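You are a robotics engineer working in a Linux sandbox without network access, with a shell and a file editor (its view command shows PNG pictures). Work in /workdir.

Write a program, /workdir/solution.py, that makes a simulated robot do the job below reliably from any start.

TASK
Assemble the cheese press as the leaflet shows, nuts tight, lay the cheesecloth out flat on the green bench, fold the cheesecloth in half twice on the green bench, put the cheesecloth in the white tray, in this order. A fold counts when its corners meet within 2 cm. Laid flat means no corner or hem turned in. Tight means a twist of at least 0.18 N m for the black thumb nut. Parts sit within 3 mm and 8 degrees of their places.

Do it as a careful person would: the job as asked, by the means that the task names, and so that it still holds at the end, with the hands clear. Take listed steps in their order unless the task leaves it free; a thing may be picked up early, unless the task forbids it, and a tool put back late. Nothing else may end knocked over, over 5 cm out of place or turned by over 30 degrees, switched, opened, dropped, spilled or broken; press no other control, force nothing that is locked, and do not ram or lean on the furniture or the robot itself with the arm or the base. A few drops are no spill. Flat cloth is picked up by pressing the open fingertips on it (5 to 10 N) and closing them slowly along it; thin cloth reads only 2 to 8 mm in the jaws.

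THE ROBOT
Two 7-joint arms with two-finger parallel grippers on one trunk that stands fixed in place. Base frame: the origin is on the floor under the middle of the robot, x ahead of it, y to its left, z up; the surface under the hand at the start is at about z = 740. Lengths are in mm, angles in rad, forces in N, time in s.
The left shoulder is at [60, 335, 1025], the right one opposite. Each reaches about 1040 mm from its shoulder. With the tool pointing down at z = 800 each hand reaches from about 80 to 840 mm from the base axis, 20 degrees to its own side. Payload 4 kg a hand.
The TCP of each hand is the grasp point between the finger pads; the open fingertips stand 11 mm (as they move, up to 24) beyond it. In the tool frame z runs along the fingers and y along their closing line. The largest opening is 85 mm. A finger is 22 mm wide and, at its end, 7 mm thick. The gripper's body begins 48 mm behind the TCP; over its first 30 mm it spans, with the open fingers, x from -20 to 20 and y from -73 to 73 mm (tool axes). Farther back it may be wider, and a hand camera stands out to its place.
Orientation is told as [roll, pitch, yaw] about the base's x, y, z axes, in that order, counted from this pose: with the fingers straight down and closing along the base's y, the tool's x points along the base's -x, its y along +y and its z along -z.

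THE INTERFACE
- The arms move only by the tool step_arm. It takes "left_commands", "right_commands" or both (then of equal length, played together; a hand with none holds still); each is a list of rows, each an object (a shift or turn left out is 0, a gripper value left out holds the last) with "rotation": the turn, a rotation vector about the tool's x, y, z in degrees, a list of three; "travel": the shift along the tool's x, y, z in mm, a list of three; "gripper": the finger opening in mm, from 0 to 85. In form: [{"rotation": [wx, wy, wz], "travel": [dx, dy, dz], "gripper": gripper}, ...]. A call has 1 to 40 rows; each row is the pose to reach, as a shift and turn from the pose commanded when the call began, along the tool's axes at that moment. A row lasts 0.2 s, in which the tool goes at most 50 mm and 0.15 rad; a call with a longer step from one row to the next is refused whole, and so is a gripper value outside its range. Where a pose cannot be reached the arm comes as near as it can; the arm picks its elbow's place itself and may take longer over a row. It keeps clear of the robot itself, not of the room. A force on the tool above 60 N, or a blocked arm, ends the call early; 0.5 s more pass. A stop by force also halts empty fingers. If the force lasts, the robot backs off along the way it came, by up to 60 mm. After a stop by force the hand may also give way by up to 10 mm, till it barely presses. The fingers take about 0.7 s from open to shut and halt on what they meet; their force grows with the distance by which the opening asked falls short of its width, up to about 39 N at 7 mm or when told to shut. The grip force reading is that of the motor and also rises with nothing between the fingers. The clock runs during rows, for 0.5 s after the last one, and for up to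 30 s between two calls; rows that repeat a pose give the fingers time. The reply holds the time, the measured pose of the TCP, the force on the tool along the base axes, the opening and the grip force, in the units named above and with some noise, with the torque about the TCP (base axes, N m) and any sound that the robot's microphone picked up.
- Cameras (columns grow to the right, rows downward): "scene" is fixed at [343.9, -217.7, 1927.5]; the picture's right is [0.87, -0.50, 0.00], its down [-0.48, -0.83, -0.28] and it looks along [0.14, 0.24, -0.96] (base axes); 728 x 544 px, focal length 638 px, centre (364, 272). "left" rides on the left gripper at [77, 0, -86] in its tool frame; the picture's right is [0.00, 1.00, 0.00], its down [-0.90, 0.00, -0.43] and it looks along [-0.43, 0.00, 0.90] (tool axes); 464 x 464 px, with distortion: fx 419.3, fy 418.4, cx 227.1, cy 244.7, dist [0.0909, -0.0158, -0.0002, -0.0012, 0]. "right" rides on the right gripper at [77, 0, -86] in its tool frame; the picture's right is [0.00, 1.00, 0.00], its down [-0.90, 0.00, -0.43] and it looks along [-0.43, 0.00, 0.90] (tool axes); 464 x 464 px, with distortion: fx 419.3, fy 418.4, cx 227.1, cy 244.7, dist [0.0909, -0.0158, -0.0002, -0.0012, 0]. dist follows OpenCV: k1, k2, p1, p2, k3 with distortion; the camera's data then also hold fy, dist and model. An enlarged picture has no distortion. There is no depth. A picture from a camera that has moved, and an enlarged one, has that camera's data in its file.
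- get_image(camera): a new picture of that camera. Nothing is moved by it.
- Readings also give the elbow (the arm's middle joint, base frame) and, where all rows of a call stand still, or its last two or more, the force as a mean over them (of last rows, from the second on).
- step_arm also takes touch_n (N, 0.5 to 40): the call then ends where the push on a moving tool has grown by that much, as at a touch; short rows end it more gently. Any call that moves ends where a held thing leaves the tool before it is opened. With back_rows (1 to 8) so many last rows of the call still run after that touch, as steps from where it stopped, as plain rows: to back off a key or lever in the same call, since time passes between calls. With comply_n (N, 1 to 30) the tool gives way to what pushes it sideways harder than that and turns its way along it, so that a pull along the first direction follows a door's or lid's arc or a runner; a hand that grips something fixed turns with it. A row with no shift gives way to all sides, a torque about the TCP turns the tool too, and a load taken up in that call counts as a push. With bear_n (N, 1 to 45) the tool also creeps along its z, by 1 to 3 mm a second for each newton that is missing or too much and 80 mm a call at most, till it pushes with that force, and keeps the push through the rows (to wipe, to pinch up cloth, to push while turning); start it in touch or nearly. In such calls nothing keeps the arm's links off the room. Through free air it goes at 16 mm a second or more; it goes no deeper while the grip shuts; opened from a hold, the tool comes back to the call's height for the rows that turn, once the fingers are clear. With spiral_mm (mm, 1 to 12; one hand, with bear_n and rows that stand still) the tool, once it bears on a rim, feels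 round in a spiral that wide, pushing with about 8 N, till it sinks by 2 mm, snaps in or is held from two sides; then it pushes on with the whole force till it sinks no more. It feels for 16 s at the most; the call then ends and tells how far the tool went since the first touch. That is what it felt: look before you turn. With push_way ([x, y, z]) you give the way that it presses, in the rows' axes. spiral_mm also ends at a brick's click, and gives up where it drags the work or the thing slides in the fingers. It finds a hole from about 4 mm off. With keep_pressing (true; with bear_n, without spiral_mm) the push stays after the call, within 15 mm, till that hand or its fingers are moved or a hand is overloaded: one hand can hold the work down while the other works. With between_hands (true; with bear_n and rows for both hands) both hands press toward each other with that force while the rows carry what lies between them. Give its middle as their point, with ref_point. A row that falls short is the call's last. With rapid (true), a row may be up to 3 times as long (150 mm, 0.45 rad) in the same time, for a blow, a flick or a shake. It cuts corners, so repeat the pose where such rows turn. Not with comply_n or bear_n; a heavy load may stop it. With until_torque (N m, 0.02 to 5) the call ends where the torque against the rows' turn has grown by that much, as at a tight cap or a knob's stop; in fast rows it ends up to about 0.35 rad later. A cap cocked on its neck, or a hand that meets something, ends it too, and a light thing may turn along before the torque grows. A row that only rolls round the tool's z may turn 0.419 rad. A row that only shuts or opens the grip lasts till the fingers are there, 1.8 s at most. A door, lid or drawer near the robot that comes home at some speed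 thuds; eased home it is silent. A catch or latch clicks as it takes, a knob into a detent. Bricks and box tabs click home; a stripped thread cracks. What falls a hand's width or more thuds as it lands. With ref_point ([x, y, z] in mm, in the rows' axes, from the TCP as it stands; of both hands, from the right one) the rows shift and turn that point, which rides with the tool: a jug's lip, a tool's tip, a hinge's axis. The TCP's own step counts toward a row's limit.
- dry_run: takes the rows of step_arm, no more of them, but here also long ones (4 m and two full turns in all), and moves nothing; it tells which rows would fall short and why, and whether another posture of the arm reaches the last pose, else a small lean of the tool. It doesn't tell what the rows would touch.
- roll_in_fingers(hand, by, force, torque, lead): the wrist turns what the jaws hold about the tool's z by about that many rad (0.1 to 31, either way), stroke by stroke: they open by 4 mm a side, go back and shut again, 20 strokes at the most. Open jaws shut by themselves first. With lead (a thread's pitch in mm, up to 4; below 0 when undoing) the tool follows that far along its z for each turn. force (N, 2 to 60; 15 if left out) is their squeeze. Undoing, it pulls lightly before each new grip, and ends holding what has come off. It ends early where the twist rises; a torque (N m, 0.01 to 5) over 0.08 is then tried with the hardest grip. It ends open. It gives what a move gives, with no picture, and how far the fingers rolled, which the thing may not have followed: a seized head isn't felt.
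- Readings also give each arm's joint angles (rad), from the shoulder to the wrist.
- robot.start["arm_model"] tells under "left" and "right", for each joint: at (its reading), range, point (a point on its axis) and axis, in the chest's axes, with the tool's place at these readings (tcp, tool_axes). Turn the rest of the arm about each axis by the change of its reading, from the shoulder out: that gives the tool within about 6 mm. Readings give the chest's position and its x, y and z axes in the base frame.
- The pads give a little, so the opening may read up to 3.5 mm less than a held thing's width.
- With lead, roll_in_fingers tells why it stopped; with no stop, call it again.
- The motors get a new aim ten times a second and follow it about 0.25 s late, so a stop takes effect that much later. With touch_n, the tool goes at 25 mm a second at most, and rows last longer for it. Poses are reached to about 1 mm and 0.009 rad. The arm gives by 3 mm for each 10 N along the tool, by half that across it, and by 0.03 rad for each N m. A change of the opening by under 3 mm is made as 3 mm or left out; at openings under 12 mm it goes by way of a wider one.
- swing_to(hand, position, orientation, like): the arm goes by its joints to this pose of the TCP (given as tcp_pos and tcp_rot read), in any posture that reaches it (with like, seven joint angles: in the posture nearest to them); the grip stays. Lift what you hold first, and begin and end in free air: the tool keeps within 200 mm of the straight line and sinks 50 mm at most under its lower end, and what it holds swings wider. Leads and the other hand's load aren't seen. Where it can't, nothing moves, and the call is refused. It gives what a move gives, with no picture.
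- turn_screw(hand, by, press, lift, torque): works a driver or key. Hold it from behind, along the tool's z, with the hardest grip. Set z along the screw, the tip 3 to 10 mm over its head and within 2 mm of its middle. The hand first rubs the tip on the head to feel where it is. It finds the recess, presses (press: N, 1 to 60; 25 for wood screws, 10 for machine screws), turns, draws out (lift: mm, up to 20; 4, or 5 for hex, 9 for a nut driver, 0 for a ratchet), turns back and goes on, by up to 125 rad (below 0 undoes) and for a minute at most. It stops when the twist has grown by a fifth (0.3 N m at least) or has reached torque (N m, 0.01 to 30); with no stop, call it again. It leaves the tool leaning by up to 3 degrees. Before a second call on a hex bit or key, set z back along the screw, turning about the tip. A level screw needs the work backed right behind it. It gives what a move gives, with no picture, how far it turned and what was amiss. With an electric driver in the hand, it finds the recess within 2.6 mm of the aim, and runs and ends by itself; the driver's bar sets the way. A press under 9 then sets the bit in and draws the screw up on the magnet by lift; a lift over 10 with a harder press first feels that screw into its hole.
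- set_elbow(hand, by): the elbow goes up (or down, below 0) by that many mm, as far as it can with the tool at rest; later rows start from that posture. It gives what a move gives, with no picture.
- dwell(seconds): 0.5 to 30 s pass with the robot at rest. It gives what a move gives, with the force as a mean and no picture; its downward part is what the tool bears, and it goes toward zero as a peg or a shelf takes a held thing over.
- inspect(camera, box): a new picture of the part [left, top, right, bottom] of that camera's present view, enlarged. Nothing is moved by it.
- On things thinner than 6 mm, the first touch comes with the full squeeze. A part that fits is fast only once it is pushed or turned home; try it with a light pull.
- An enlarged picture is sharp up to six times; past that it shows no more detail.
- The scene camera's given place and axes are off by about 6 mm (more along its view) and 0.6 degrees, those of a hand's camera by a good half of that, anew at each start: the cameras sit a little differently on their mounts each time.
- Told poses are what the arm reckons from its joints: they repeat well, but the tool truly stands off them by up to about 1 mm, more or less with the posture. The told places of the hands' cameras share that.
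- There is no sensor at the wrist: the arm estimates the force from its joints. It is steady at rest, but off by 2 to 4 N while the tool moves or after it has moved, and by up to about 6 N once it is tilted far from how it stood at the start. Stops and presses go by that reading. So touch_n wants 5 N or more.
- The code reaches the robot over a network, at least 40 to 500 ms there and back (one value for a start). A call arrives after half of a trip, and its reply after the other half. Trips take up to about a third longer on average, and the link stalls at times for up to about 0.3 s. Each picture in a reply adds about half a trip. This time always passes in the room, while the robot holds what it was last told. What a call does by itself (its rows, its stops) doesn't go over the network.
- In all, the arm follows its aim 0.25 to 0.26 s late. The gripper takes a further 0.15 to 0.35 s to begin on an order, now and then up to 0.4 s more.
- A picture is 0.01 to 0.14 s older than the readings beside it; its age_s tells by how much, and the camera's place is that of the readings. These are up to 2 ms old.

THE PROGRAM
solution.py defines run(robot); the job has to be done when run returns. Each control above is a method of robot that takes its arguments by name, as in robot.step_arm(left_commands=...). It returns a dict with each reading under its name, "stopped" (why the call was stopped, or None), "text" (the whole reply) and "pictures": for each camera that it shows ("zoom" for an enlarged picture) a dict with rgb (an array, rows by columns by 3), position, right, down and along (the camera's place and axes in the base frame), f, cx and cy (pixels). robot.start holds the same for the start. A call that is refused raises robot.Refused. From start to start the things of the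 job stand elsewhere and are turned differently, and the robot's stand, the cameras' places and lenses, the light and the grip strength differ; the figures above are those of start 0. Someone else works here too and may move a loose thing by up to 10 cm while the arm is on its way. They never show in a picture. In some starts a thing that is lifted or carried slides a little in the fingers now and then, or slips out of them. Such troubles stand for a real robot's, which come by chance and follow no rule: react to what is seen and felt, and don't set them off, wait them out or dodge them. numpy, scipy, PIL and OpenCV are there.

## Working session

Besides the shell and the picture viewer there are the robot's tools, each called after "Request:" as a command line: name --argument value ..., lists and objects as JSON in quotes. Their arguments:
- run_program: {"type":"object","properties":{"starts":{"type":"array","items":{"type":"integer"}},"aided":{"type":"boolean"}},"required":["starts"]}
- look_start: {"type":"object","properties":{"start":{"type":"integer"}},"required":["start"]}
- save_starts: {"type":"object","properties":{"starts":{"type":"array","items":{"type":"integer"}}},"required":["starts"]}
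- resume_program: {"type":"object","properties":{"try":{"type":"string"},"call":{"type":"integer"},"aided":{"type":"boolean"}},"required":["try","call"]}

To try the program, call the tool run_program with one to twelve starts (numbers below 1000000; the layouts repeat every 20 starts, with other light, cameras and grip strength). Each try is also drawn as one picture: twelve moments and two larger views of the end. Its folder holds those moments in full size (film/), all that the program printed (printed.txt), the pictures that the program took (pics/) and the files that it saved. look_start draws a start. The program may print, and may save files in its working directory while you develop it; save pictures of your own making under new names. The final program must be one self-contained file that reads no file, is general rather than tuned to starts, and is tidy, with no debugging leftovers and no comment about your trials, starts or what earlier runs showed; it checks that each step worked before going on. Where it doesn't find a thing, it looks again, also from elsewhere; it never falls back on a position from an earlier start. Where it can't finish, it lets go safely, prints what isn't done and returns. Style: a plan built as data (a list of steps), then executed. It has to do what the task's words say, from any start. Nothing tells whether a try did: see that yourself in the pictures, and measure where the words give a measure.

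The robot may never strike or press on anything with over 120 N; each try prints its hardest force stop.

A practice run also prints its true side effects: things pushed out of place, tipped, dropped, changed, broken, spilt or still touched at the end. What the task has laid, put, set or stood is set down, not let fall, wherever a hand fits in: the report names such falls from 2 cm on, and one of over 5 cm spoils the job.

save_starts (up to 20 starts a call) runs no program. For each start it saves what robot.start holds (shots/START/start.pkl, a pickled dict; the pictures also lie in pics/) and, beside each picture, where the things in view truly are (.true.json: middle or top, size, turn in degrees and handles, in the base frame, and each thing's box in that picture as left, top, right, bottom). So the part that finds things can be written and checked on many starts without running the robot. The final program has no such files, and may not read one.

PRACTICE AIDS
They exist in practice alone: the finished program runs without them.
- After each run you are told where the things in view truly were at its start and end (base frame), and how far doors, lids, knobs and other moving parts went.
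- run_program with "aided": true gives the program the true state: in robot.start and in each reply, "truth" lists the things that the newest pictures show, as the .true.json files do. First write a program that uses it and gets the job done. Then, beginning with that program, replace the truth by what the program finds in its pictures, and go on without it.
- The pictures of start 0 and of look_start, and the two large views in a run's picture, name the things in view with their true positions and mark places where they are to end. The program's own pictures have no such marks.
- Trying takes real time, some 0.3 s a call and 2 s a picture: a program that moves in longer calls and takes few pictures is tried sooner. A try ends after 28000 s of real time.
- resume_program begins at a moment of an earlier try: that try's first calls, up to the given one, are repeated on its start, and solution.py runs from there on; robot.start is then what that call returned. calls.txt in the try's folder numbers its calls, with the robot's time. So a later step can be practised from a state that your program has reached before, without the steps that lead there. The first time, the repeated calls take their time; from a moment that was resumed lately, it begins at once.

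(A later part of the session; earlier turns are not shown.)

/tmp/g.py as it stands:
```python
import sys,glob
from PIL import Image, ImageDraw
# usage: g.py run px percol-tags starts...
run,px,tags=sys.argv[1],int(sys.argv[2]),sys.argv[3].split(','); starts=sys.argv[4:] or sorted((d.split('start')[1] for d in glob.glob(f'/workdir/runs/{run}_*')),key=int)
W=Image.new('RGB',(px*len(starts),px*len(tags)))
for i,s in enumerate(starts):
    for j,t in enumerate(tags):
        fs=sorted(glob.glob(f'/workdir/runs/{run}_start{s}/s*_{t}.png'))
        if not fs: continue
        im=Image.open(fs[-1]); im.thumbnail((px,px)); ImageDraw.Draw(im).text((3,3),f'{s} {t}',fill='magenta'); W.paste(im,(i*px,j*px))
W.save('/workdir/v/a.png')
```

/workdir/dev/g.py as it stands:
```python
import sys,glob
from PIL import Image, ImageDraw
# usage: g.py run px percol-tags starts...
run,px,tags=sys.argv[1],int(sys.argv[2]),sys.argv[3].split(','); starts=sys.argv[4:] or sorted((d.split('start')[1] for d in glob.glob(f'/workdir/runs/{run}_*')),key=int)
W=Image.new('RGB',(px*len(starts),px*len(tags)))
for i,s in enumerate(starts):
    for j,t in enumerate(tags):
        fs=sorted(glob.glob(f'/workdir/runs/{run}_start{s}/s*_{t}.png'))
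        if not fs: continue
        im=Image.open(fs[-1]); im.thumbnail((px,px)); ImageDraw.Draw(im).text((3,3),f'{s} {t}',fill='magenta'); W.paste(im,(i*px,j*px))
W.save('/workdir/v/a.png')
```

```bash
cd /workdir; for r in 060 061 062 063 064 065 066; do echo "=== $r"; for d in $(ls -d runs/${r}_* | sort -V); do echo "# $(basename $d) $(grep -h '^V\|^F1\|^F2\|^T \|down\|off\| g \| se' $d/log.txt | cut -c1-100 | tr '\n' ';' | sed 's/, /,/g; s/  */ /g')"; done; done 2>&1 | cut -c1-620 | tail -36
```

```text
=== 061
# 061_start18 V ({'taut': 5},{'lean': 0.1},{}); g 1.9 1.9; g 1.9 1.9; g 1.9 1.9; g 1.9 1.9;F1 [166,317] miss [2,19,0] [34,14,1]; se [2,-6]; g 3.5 3.2; g 3.5 3.2; se [11,-8] [-70,134] K [-34,151] [-69,138]; down x [-65,-32,-66,-59] y [105,157,150,84] z [4,1,1,4]; off x [-63,-35,-69,-56] y [104,168,161,86] z [9,1,1,4];F2 [175,159] SPREAD 40/45 x [-8,25,-8,-10] y [-9,0,-10,19] z [17,1,1,22]; g 6.1; g 2.9; g 2.9;T [176,165] SPREAD 44/45 x [-10,27,-7,-10] y [-10,-1,-13,23] z [17,4,5,11];
# 061_start19 V ({'taut': 5},{},{}); g 4.8 2.0; g 2.0 2.0; g 2.5 3.6; g 2.0 2.0;F1 [156,312] miss [0,-3,-1] [0,-3,0]; se [-8,1]; g 3.9 7.3; g 3.1 4.5; se [-1,-7] [-81,150] K [-73,148] [-73,150]; down x [-74,-73,-73,-74] y [116,148,150,115] z [9,1,1,10]; off x [-74,-74,-75,-75] y [139,148,152,141] z [22,1,1,22];F2 [162,154] SPREAD 8/15 x [-1,2,1,-1] y [1,-4,0,3] z [15,1,1,14]; g 7.3; g 4.8; g 3.1;T [158,151] SPREAD 8/16 x [-3,4,1,-2] y [1,-3,0,2] z [19,5,5,18];
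# 061_start22 V ({},{},{}); g 3.6 2.3; g 2.0 2.3; g 2.6 2.0; g 2.3 2.0;F1 [156,316] miss [9,-1,-1] [5,-2,0];
# 061_start25 V ({'taut': 5},{},{}); g 2.0 1.6; g 2.0 1.6; g 2.4 2.0; g 2.0 2.0;F1 [156,316] miss [6,-4,-3] [7,-4,0]; se [3,0]; g 11.2 2.8; g 10.8 2.8; se [-1,-10] [-72,144] K [-55,147] [-70,144]; down x [-62,-52,-70,-63] y [106,150,147,106] z [4,1,1,4]; off x [-67,-51,-70,-71] y [131,160,159,177] z [30,1,1,20];F2 [164,159] SPREAD 33/34 x [1,12,-7,-5] y [-16,-1,-1,17] z [27,1,1,21]; g 7.2; g 4.4; g 4.8;T [164,149] SPREAD 31/38 x [-3,12,-6,-3] y [-20,7,6,6] z [27,5,5,29];
# 061_start26 V ({},{'thickness': 1},{}); g 2.0 1.6; g 2.0 1.6; g 2.3 2.0; g 2.3 2.0;F1 [163,324] miss [39,-11,0] [13,-15,1]; se [-4,-3]; g 3.6 2.0; g 2.9 2.0; se [13,-12] [-69,144] K [-51,130] [-63,147]; down x [86,-47,-60,-54] y [57,127,145,111] z [42,1,1,14]; off x [96,-44,-57,-42] y [51,130,150,148] z [30,1,1,21];F2 [168,142] SPREAD 179/179 x [100,-30,-39,-31] y [-80,7,33,40] z [11,1,1,18]; g 5.9; g 1.6; g 1.6;T [167,156] SPREAD 37/42 x [9,0,-7,-2] y [9,-25,3,12] z [10,4,5,23];
# 061_start32 V ({},{'thickness': 3},{}); g 4.0 2.0; g 2.0 2.0; g 2.8 2.0; g 2.4 2.0;F1 [158,317] miss [2,1,-3] [24,5,0]; se [-2,0]; g 2.0 2.4; g 2.0 2.4; se [13,-17] [-66,137] K [-43,144] [-63,137]; down x [-48,-37,-55,-38] y [105,149,144,105] z [14,1,1,22]; off x [-24,-42,-58,-27] y [151,155,147,164] z [22,1,1,16];F2 [159,140] SPREAD 27/31 x [3,2,-13,7] y [8,-7,-10,8] z [17,1,1,16]; g 7.2; g 2.4; g 2.8;T [163,160] SPREAD 32/34 x [-7,10,-4,2] y [12,-13,-15,16] z [20,4,5,18];
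# 061_start73 V ({},{'lean': 0.1},{}); g 3.5 2.0; g 2.0 2.0; g 4.5 3.2; g 2.5 2.5;F1 [158,321] miss [10,-8,0] [18,-10,1]; se [-3,1]; g 3.5 8.0; g 3.2 2.8; se [11,-3] [-69,155] K [-49,148] [-67,159]; down x [-48,-50,-68,-65] y [116,150,163,107] z [2,2,1,19]; off x [-63,-47,-66,-76] y [178,158,173,191] z [5,2,1,15];F2 [172,159] SPREAD 38/41 x [-4,19,-1,-13] y [5,-13,0,7] z [5,2,1,16]; g 5.2; g 1.5; g 1.5;T [175,162] SPREAD 55/55 x [-26,25,6,-5] y [-24,-3,13,13] z [5,5,5,30];
=== 062
# 062_start18 V {'taut': 5}; g 1.9 2.6; g 1.9 2.6; g 3.5 1.9; g 2.6 1.9;F1 [159,314] miss [10,6,-1] [16,4,0];
# 062_start26 V {}; g 2.0 2.0; g 2.0 2.0; g 3.2 3.2; g 2.3 2.0;F1 [156,321] miss [7,-7,-1] [-5,-8,1];
# 062_start32 V {'opening': 52,'ease': 14,'taut': 0,'inset': 27}; g 2.4 1.6; g 2.0 1.6; g 2.0 2.0; g 2.0 2.0;F1 [158,317] miss [-1,-3,-2] [0,-2,-2];
# 062_start60 V {'opening': 54,'ease': 16,'taut': 0,'inset': 48}; g 1.6 2.0; g 1.6 1.6; g 1.6 1.6; g 1.6 1.6;F1 [156,314] miss [-6,3,-1] [2,5,0];
# 062_start73 V {'opening': 52,'ease': 14,'taut': 0,'inset': 27}; g 4.8 2.0; g 2.0 2.0; g 2.0 2.0; g 2.0 2.0;F1 [157,317] miss [2,-2,-2] [1,-3,0];
# 062_start74 V {'opening': 54,'ease': 16,'taut': 3,'inset': 7}; g 2.0 1.6; g 1.6 1.6; g 2.3 2.0; g 2.3 2.0;F1 [156,314] miss [-19,8,0] [-1,8,-1];
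# 062_start76 V {'opening': 54,'ease': 16,'taut': 3,'inset': 7}; g 4.7 2.3; g 2.1 2.3; g 2.1 2.1; g 2.1 2.1;F1 [156,315] miss [4,4,-2] [-1,2,-1];
=== 063
# 063_start18 V ({},{'opening': 48},{}); g 1.9 3.8; g 1.9 1.9; g 1.9 1.9; g 1.9 1.9;F1 [157,315] miss [3,-3,-1] [-1,0,-1]; se [1,-7]; g 3.8 3.8; g 3.2 3.5; se [2,34] [-75,179] K [-76,156] [-75,155]; down x [-76,-74,-72,-78] y [154,155,159,146] z [9,0,1,11]; off x [-83,-76,-74,-84] y [180,160,164,185] z [16,1,1,16];F2 [161,168] SPREAD 35/37 x [-4,3,4,-3] y [13,-17,-13,17] z [14,1,1,13]; g 6.1; g 4.8; g 4.8;T [160,169] SPREAD 34/36 x [-4,2,4,-3] y [13,-16,-14,17] z [19,5,5,17];
# 063_start19 V ({},{'opening': 48},{}); g 5.3 2.0; g 2.0 2.0; g 3.1 2.5; g 2.0 2.0;F1 [155,315] miss [1,-8,-1] [-2,-3,0]; se [-6,0]; g 6.4 5.9; g 3.6 3.9; se [1,2] [-81,157] K [-74,156] [-72,158]; down x [-76,-73,-71,-73] y [123,157,159,124] z [10,1,1,14]; off x [-75,-73,-71,-71] y [142,160,165,150] z [20,1,1,20];F2 [160,154] SPREAD 14/23 x [-7,2,3,2] y [-4,1,6,-3] z [19,1,1,18]; g 10.4; g 1.7; g 2.5;T [160,155] SPREAD 16/23 x [-8,2,3,3] y [-6,3,5,-2] z [22,5,5,21];
# 063_start22 V ({},{},{}); g 4.0 2.0; g 2.0 2.0; g 2.0 2.0; g 2.0 2.0;F1 [155,315] miss [2,0,-2] [1,2,0]; se [3,3]; g 3.3 7.3; g 3.3 2.6; se [-4,-6] [-77,152] K [-77,151] [-78,148]; down x [-71,-70,-71,-77] y [115,157,156,114] z [16,1,1,12]; off x [-84,-71,-73,-81] y [165,160,159,169] z [11,1,1,17];F2 [162,155] SPREAD 13/20 x [-7,6,4,-3] y [2,1,1,-4] z [8,1,1,18]; g 4.3; g 3.3; g 3.6;T [159,152] SPREAD 9/16 x [-6,3,2,1] y [0,-1,-4,4] z [10,5,5,19];
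# 063_start25 V ({},{},{}); g 2.0 2.0; g 2.0 2.0; g 1.6 2.0; g 1.6 2.0;F1 [153,319] miss [23,-12,0] [-3,-13,1]; se [2,-1]; g 11.6 9.6; g 10.8 8.8; se [1,-3] [-72,152] K [-73,138] [-70,153]; down x [7,-72,-69,-62] y [51,141,155,113] z [4,2,1,5]; off x [-6,-73,-70,-77] y [65,145,163,167] z [7,2,1,21];F2 [165,162] SPREAD 34/34 x [12,-2,0,-10] y [11,-19,-1,9] z [7,1,1,14]; g 10.8; g 10.8; g 10.8;T [167,156] SPREAD 28/30 x [13,-2,0,-11] y [7,-17,3,8] z [14,5,5,19];
# 063_start26 V ({},{},{}); g 2.0 1.6; g 2.0 1.6; g 2.0 2.0; g 2.0 2.0;F1 [156,311] miss [3,2,-1] [5,3,0]; se [-3,-3]; g 3.2 5.6; g 3.2 3.6; se [2,-1] [-77,150] K [-67,157] [-73,157]; down x [-71,-66,-70,-73] y [118,159,162,117] z [6,1,1,7]; off x [-74,-77,-80,-71] y [131,166,172,190] z [23,1,1,17];F2 [158,146] SPREAD 46/48 x [-9,4,2,3] y [-30,4,11,14] z [23,1,1,17]; g 1.6; g 1.6; g 1.6;T [158,160] SPREAD 42/42 x [-14,7,4,3] y [-23,0,7,16] z [26,5,5,22];
# 063_start32 V ({},{},{}); g 2.0 2.0; g 2.0 2.0; g 2.0 2.0; g 2.0 2.0;F1 [158,318] miss [-1,-2,-2] [-1,-1,-1]; se [-3,3]; g 2.8 7.2; g 2.4 3.6; se [24,-8] [-58,149] K [-54,149] [-52,149]; down x [-51,-52,-50,-52] y [113,146,147,113] z [11,1,1,13]; off x [-36,-51,-49,-49] y [147,148,151,149] z [20,1,1,19];F2 [161,156] SPREAD 19/27 x [8,-3,-2,-3] y [7,-8,-5,7] z [21,1,1,11]; g 3.6; g 2.8; g 2.8;T [162,155] SPREAD 9/22 x [-6,2,3,0] y [0,-2,-1,3] z [25,5,6,17];
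# 063_start73 V ({},{'opening': 48},{}); g 3.2 2.0; g 2.5 2.0; g 2.5 2.0; g 2.5 2.0;F1 [156,317] miss [1,-1,-1] [0,-3,0]; se [-2,0]; g 8.8 6.5; g 3.5 6.5; se [5,1] [-73,155] K [-67,153] [-67,155]; down x [-70,-67,-67,-71] y [118,149,151,118] z [6,1,1,8]; off x [-73,-68,-67,-73] y [135,151,156,144] z [20,1,1,22];F2 [162,153] SPREAD 10/19 x [-6,3,4,-2] y [-1,-3,2,2] z [17,1,1,17]; g 7.2; g 5.2; g 5.5;T [160,152] SPREAD 15/23 x [-7,4,5,-1] y [-4,1,4,-1] z [22,5,5,22];
=== 064
# 064_start18  g 2.6 2.6; g 1.9 1.9; g 2.6 1.9; g 2.6 1.9;F1 [157,315] miss [1,1,-4] [2,0,-1] gap [0,0]; g 2.9 2.6; g 2.9 2.6; g 2.6 1.6; g 1.9 1.6; g 1.9 1.9; g 1.9 1.9;F1 [158,316] miss [-3,6,-3] [2,4,1] gap [0,9]; se [2,-5]; g 7.0 6.1; g 3.2 3.5; se [6,-3]; down x [-66,-57,-58,-61] y [119,155,152,118] z [6,6,6,10]; off x [-67,-63,-64,-59] y [139,159,155,182] z [22,2,4,18];F2 [158,150] SPREAD 11/30 x [-3,1,0,3] y [5,-3,-6,4] z [31,2,3,16]; g 3.2; g 2.6; g 2.6;T [158,157] SPREAD 25/30 x [-5,2,-4,7] y [3,-1,-12,10] z [21,6,6,23];
# 064_start19  g 3.9 2.0; g 2.0 2.0; g 2.0 2.0; g 2.0 2.0;F1 [156,316] miss [-1,-5,-1] [0,-2,0] gap [0,0]; se [-7,0]; g 3.9 6.7; g 3.6 3.9; se [2,3]; down x [-71,-74,-74,-70] y [122,155,156,123] z [7,1,1,11]; off x [-70,-76,-76,-67] y [146,159,164,155] z [21,1,1,20];F2 [157,155] SPREAD 16/18 x [-1,-3,-2,6] y [2,-6,-2,7] z [7,1,1,10]; g 2.5; g 2.0; g 2.5;T [155,157] SPREAD 19/19 x [-7,1,1,5] y [-9,0,4,5] z [14,5,5,19];
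# 064_start22  g 2.3 1.7; g 2.3 1.7; g 2.0 2.0; g 2.0 2.0;F1 [155,317] miss [2,-1,0] [-1,-5,1] gap [0,0]; se [3,3]; g 5.9 4.0; g 2.6 3.6; se [5,-6]; down x [-64,-63,-63,-65] y [116,155,159,115] z [7,1,1,10]; off x [-66,-63,-62,-65] y [139,161,167,165] z [21,1,1,18];F2 [160,154] SPREAD 19/28 x [-4,1,2,1] y [-10,1,8,1] z [22,1,1,21]; g 7.3; g 2.6; g 2.6;T [159,149] SPREAD 15/23 x [-5,2,2,1] y [-9,3,5,1] z [23,5,5,23];
# 064_start25  g 1.6 1.6; g 1.6 1.6; g 2.0 2.0; g 2.0 1.6;F1 [156,315] miss [-4,0,-3] [1,1,0] gap [0,0]; g 2.4 2.4; g 2.4 2.0; g 4.0 2.8; g 2.0 2.8; g 2.0 2.8; g 1.6 2.8; g 1.6 4.4; g 1.6 2.4; g 2.0 3.2; g 2.0 2.8; g 2.0 2.4; g 1.6 2.4;
# 064_start26  g 1.6 1.6; g 1.6 1.6; g 2.0 1.6; g 2.0 1.6;F1 [157,317] miss [2,0,-1] [0,-2,0] gap [0,0]; g 2.0 2.9; g 2.0 2.9; g 2.0 2.0; g 1.6 2.0; g 2.0 2.0; g 2.0 2.0;F1 [157,319] miss [-7,-3,-5] [0,-3,0] gap [0,0]; se [-4,-4]; g 7.9 3.2; g 3.2 3.2; se [-2,-7]; down x [-75,-71,-75,-65] y [114,155,153,116] z [7,0,1,13]; off x [-76,-71,-74,-61] y [116,162,166,154] z [21,1,1,35];F2 [157,151] SPREAD 38/46 x [-5,-5,-8,18] y [-11,-8,-1,19] z [28,1,1,1]; g 6.8; g 1.6; g 1.6;T [159,163] SPREAD 48/48 x [-12,0,-4,16] y [-11,-12,-4,28] z [21,5,5,18];
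# 064_start32  g 2.4 2.0; g 2.0 1.6; g 4.4 2.0; g 2.0 2.0;F1 [158,318] miss [-2,-4,-1] [1,-2,0] gap [0,0]; g 4.0 1.6; g 2.0 1.6; g 5.2 1.6; g 2.0 1.6; g 2.0 2.0; g 2.0 2.0;F1 [158,316] miss [-3,3,0] [5,9,0] gap [11,5]; se [0,-2]; g 2.8 5.6; g 2.8 3.6; se [24,-11]; down x [-49,-39,-41,-45] y [112,151,148,113] z [5,1,1,15]; off x [-47,-40,-41,-38] y [177,154,151,183] z [13,1,1,16];F2 [156,145] SPREAD 22/36 x [-9,5,3,0] y [9,-7,-9,7] z [29,1,1,16]; g 3.6; g 2.8; g 3.2;T [162,168] SPREAD 34/35 x [-13,5,7,0] y [12,-13,-16,17] z [13,5,6,18];
# 064_start73  g 2.0 2.5; g 2.0 2.5; g 4.0 2.0; g 2.0 2.0;F1 [156,317] miss [0,-5,-1] [-1,-5,1] gap [0,0]; se [-3,-1]; g 8.5 11.2; g 2.5 10.5; se [2,-3]; down x [14,-75,-74,-62] y [5,145,151,115] z [6,1,1,10]; off x [18,-77,-78,-58] y [7,145,150,98] z [5,2,1,4];F2 [157,145] SPREAD 172/172 x [97,-35,-35,-27] y [-78,17,21,41] z [14,1,1,18]; g 12.0; g 3.2; g 4.5;T [156,141] SPREAD 148/149 x [84,-30,-27,-27] y [-72,23,23,26] z [16,5,6,27];
=== 065
# 065_start22 V 84 10 08:58:22; g 2.0;
=== 066
# 066_start22 V 84 38 09:01:27; g 88.1;
```

```bash
cd /workdir; ls runs/064_start19/*.png | xargs -n1 basename | tr '\n' ' '; python3 dev/g.py 064 270 zF1,down,off,zF2,zT 18 19 22 26 32 73
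```

```text
film.png s01_z.png s02_z.png s03_z.png s04_z.png s05_zF0.png s06_zF1.png s07_z.png s08_down.png s09_off.png s10_zF2.png s11_z.png s12_zT.png 
```

View /workdir/v/a.png

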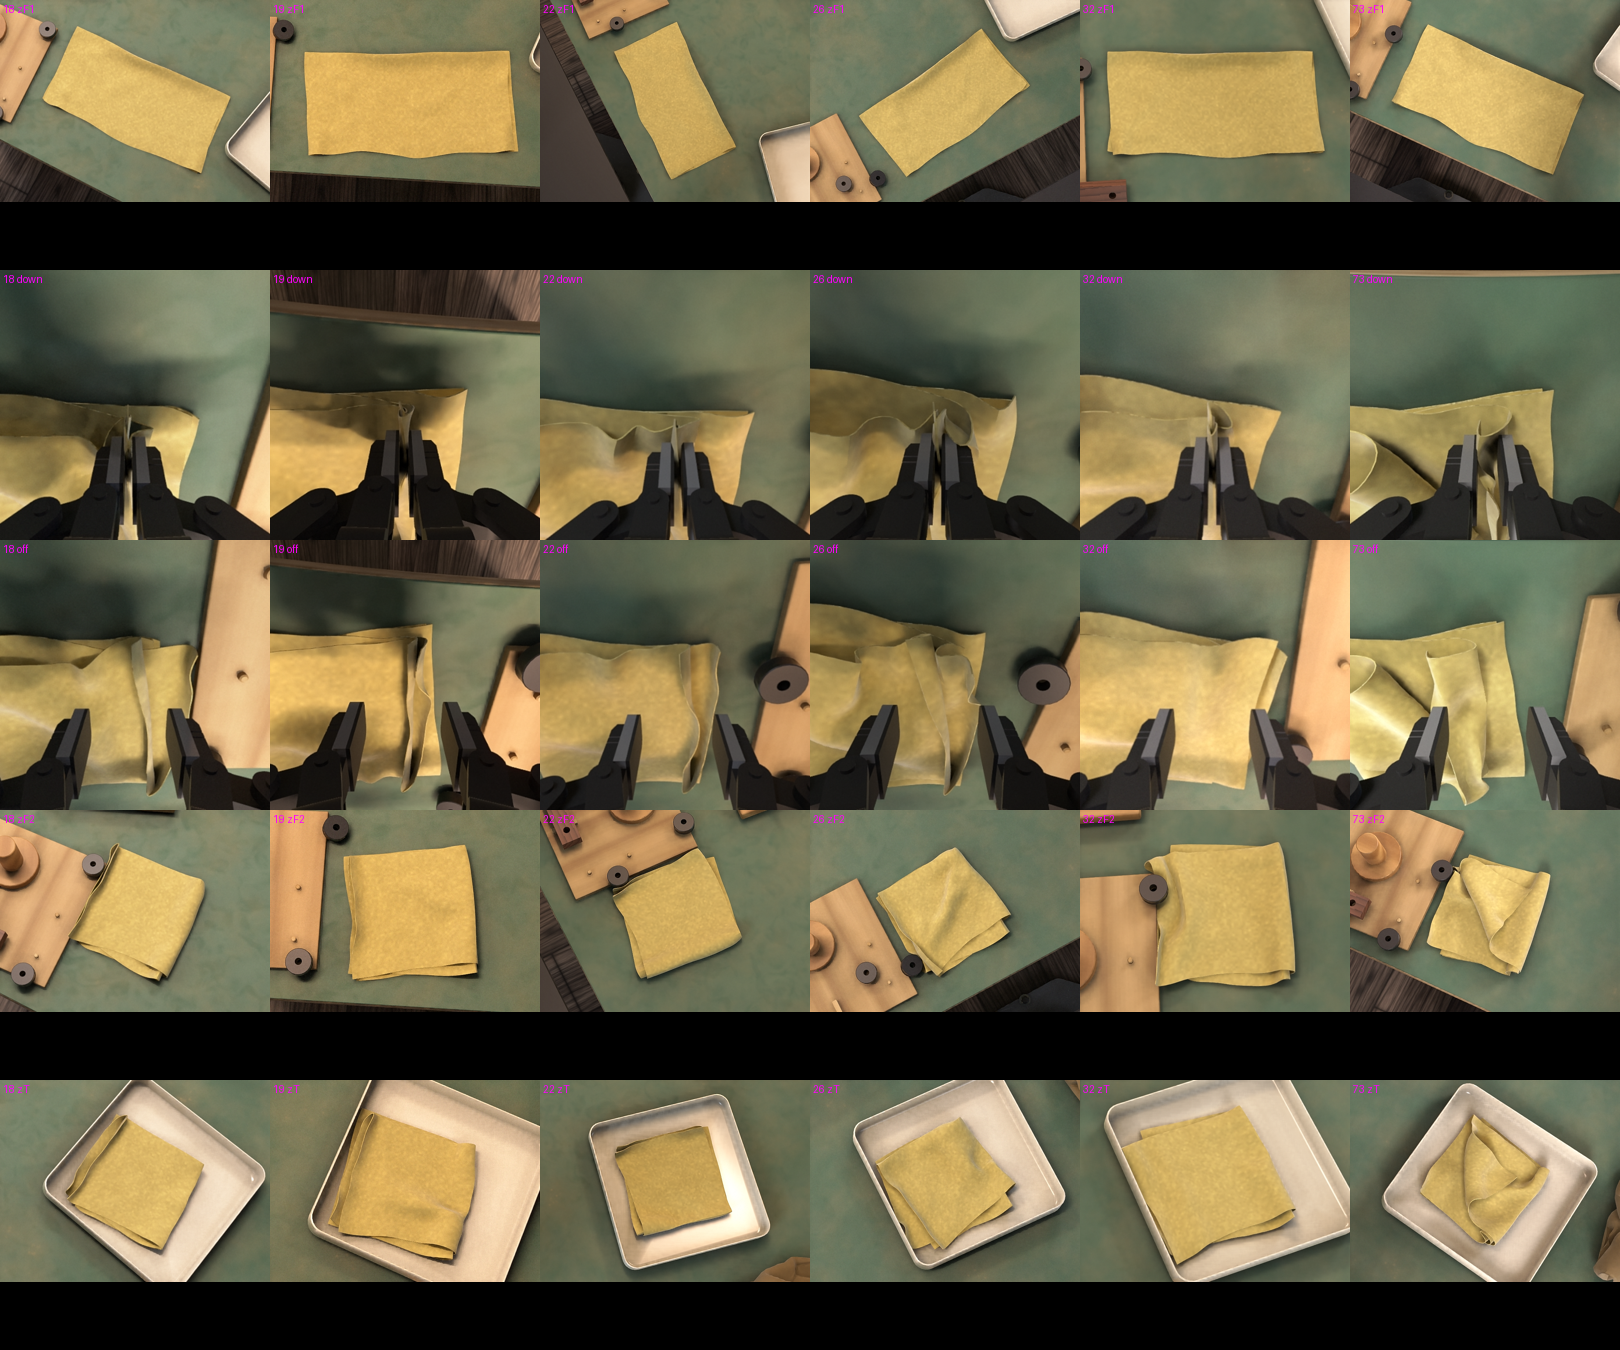

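```bash
cd /workdir; grep -n "def fold_again\|def fold2\|def second" dev/*.py dev/*.txt | head -20; echo; for r in 045 046 047 048 049 050 051 052 053 054 055 056 057 058 059 060; do echo "== $r"; for d in $(ls -d runs/${r}_* 2>/dev/null| sort -V); do grep -h -i '^V\|^var' $d/log.txt 2>/dev/null | head -1 | cut -c1-110; done | sort | uniq | head -7; done
```

```text
dev/60_fold.py:169:def fold_again(job):
dev/main_g1.py:3:def fold_again(job,opening=84,force=10,inset=16,first=False,splay=0.1,push=26):
dev/main_g2.py:3:def fold_again(job,opening=50,force=10,inset=16,pre=36,gap=22,drop=14,inb=12,tilt=0.0,e=None,one=False,stand=False,push=26):
dev/main_g3.py:2:def fold_again(job,opening=48,force=10,inset=16,sp=0.0,h=0,reopen=0,low=1.5,e=0,first=False,drag=0,push=20):
dev/main_g4.py:2:def fold_again(job,opening=48,force=8,inset=16,h=0,h2=None,reopen=0,low=1.5,e=0,first=False,hemop=48,hemf=6,cycle=False,push=20):
dev/flip_60_fold.txt:121:def fold_again(job, flap=30, wipe="w", roll=0.5, drag=40, gap=46):
dev/old058_60_fold.txt:119:def fold_again(job, opening=50, ease=18, short=38, roll=0.6, wait=0, force=14):
dev/old059_60_fold.txt:149:def fold_again(job, opening=50, ease=18, short=36, force=14):
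dev/old063_60_fold.txt:146:def fold_again(job, opening=50, ease=18, short=36, force=14, thickness=2.0, wipe=78, outside=7, **geo):
dev/old064_60_fold.txt:169:def fold_again(job):
dev/old_60_fold.txt:112:def fold_again(job, opening=44, outside=5, short=38):

== 045
V 2
== 046
V a
V b
V c
V d
V e
V f
V g
== 047
V (13, 20, 48, 'E1')
V (13, 20, 80, 'E2')
V (13, 35, 48, 'R1')
V (13, 8, 48, 'R1')
V (26, 20, 48, 'E2')
V (26, 8, 48, 'P2')
V (7, 20, 48, 'E1')
== 048
V (12, 16, 5, 'E1')
V (12, 20, 4, 'E1')
V (12, 20, 7, 'R1')
V (12, 26, 5, 'E1')
V (12, 26, 7, 'R1')
V (22, 20, 5, 'R1')
V (22, 26, 7, 'E1')
== 049
V (12, 16, 5, 'E1')
V (12, 20, 4, 'E1')
V (12, 20, 7, 'R1')
V (12, 26, 5, 'E1')
V (12, 26, 7, 'R1')
V (22, 20, 5, 'R1')
V (22, 26, 7, 'E1')
== 050
V (18, 0, 48, 'press')
V (18, 15, 36, 'press')
V (38, 0, 36, 'hover')
V (38, 0, 36, 'press')
V (38, 22, 36, 'press')
V (45, 10, 30, 'press')
V (45, 10, 36, 'hover')
== 051
V (22, 48, 76, 44, 5)
V (22, 64, 70, 0, 3)
V (30, 48, 76, 0, 5)
V (30, 48, 84, 50, 5)
V (30, 64, 70, 70, 5)
V (30, 64, 76, 44, 5)
V (38, 48, 66, 0, 5)
== 052
V (22, 40, 40, 60)
V (22, 48, 10, 80)
V (30, 40, 10, 100)
V (30, 48, 20, 60)
V (30, 48, 3, 40)
V (30, 48, 3, 80)
V (38, 48, 10, 60)
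== 053
V ((12, 0), (34, 142), (13, 0), 78)
V ((12, 0), (48, 143), (7, 0.5), None)
V ((3, 0), (34, 142), (7, 0), None)
V ((3, 0, 56), (48, 143), (10, 0.7), None)
V ((5, 0.55), (34, 128), (13, 0), 78)
V ((5, 0.55), (34, 142), (7, 0.5), 45)
V ((5, 0.55), (70, 142), (7, 0), 45)
== 054
V (0, (0, 0, 30), ('right', 0, 0, 32))
V (0, (0, 0.6), ('left', 0, 0.6))
V (1, (-3, 0), ('right', -3, 0))
V (3, (-3, 0.6), ('right', -3, 0.6))
V (3, (0, 0), ('left', 0, 0))
V (3, (3, 0), ('right', 3, 0))
V (8, (6, 0.6), ('left', 6, 0.6))
== 055
V (('left', 16), {}, 'flip')
V (('left', 42), {}, 'centre')
V (('left', 72), {'single': True}, 'flip')
V (('right', 16), {}, 'centre')
V (('right', 16), {}, 'own')
V (('right', 42), {}, 'own')
V (('right', 60), {'single': True}, 'own')
== 056
V {'force': 9}
V {'height': 58}
V {'opening': 30, 'height': 85}
V {'opening': 30}
V {}
== 057
V {'wipe': 's'}
V {'wipe': 'w', 'roll': 0.7}
V {'wipe': 'w'}
== 058
V ({'opening': 56, 'ease': 24}, {'roll': 0, 'wait': 5}, {'opening': 38})
V ({'opening': 56, 'ease': 24}, {'wait': 5}, {})
V ({'opening': 56, 'ease': 24}, {}, {'opening': 26, 'ease': 14})
V ({}, {'roll': 0.4}, {})
V ({}, {'roll': 0.8, 'wait': 5}, {'opening': 26, 'ease': 14})
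V ({}, {'roll': 0.8}, {'opening': 38})
V ({}, {}, {})
== 059
V ({'inset': 27}, {}, {'inside': 14}, {'opening': 32})
V ({'inset': 27}, {}, {}, {})
V ({}, {}, {'inside': 14}, {})
V ({}, {}, {}, {'opening': 32})
V ({}, {}, {}, {})
== 060
```

```bash
cd /workdir; d=$(ls -d runs/064_start19); head -c 600 $d/calls.txt; echo; awk '{print $1,$2,$3,$4,$5}' $d/calls.txt | grep -i "inspect" ; tail -2 $d/calls.txt | cut -c1-100; cat dev/aid.py
```

```text
1 0.2 s get_image
2 9.2 s swing_to
3 18.9 s swing_to
4 19.2 s get_image
5 27.7 s step_arm
6 27.9 s get_image
7 33.3 s step_arm
8 33.6 s get_image
9 41.1 s step_arm
10 41.4 s get_image
11 42.9 s step_arm
12 49.5 s swing_to
13 49.8 s get_image
14 51.6 s get_image
15 57.7 s swing_to
16 59.3 s step_arm
17 62.5 s step_arm
18 65.2 s step_arm
19 66.2 s step_arm
20 67.8 s step_arm
21 69.6 s step_arm
22 74.8 s swing_to
23 75.0 s get_image
24 77.2 s get_image
25 77.7 s inspect
26 82.2 s swing_to
27 84.3 s step_arm
28 84.6 s get_image
29 88.7 s swing_to
30 93.8 s swing_to
31 98.3 s swing_to
32 100.0 s st
25 77.7 s inspect 
47 137.3 s inspect 
58 158.2 s inspect 
70 186.9 s inspect 
72 188.2 s inspect 
93 248.3 s inspect 
95 249.7 s inspect 
121 314.6 s inspect 
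133 339.1 s inspect 
147 377.4 s inspect 
146 377.0 s get_image
147 377.4 s inspect
import pickle
from PIL import Image
np.set_printoptions(precision=1,suppress=True,linewidth=200)
def proj(c,P):
    d=np.asarray(P,float)-c['position']; z=d@c['along']
    return np.stack([c['cx']+c['f']*(d@c['right'])/z,c['cy']+c['f']*(d@c['down'])/z],-1)
def things(T):
    if isinstance(T,dict): T=T.get('scene',T)
    if isinstance(T,dict): T=T['things']
    return T
def thing(r,n):
    return [t for t in things(r['truth']) if t['name']==n]
_k=[0]
def snap(g,name,c,half=220,z=760):
    sc=g.robot.start['pictures']['scene'] if 'scene' in g.robot.start['pictures'] else SC[0]
    P=np.array([[c[0]+a*half,c[1]+b*half,z] for a in(-1,1) for b in(-1,1)]); u=proj(sc,P)
    box=np.clip([*u.min(0),*u.max(0)],0,[728,544,728,544])
    r=g.call('inspect',camera='scene',box=[int(x) for x in box])
    _k[0]+=1; Image.fromarray(r['pictures']['zoom']['rgb']).save(f's{_k[0]:02d}_{name}.png')
    return r
SC=[None]
def hsnap(g,name,h):
    r=g.call('get_image',camera=h)
    _k[0]+=1; Image.fromarray(r['pictures'][h]['rgb']).save(f's{_k[0]:02d}_{name}.png')
    return r
def state(g,tag,hands=HANDS):
    print(tag,'t',g.reading['time_s'],*[f"{h[0]}: {g.tool(h).p} F{g.force(h)} gap {g.gap(h)} grip {g.reading[h+'_grasp_force']}" for h in hands], g.reading['stopped'] or '')
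import os,re
def startno():
    m=re.search(r'start(\d+)',os.getcwd()); return int(m.group(1)) if m else -1
def cloth(r):
    c=thing(r,'cheesecloth')
    if not c: print('no cloth'); return None
    c=c[0]; print('   cloth',np.array(c['own_corners']).astype(int).tolist(),'top',c['top_z'],'open',c['lies_open']); return np.array(c['own_corners'])
import builtins
_log=open('log.txt','a')
def print(*a,**k):
    builtins.print(*a,file=_log,**k); _log.flush()
_call=Arms.call
def _logged(self,name,**k):
    try: r=_call(self,name,**k)
    except Trouble as e:
        print('  !!',e); raise
    self.ncall=getattr(self,'ncall',0)+1
    if 'left_tcp_pos' in r:
        extra=[l for l in r['text'].split('\n') if not re.match(r'(left_|right_|chest|time_s|(left|right) joints allow)',l)]
        extra=[l.split('; the commanded')[0] for l in extra if 'as much as was asked' not in l and 'amount asked' not in l and not l.startswith('picture')]
        if extra: print(f'  #{self.ncall} {name}:',' | '.join(extra)[:400])
        if any('short' in l for l in extra): print('     q',np.array(r['left_joint angles']).round(2).tolist(),np.array(r['right_joint angles']).round(2).tolist())
    return r
Arms.call=_logged
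```

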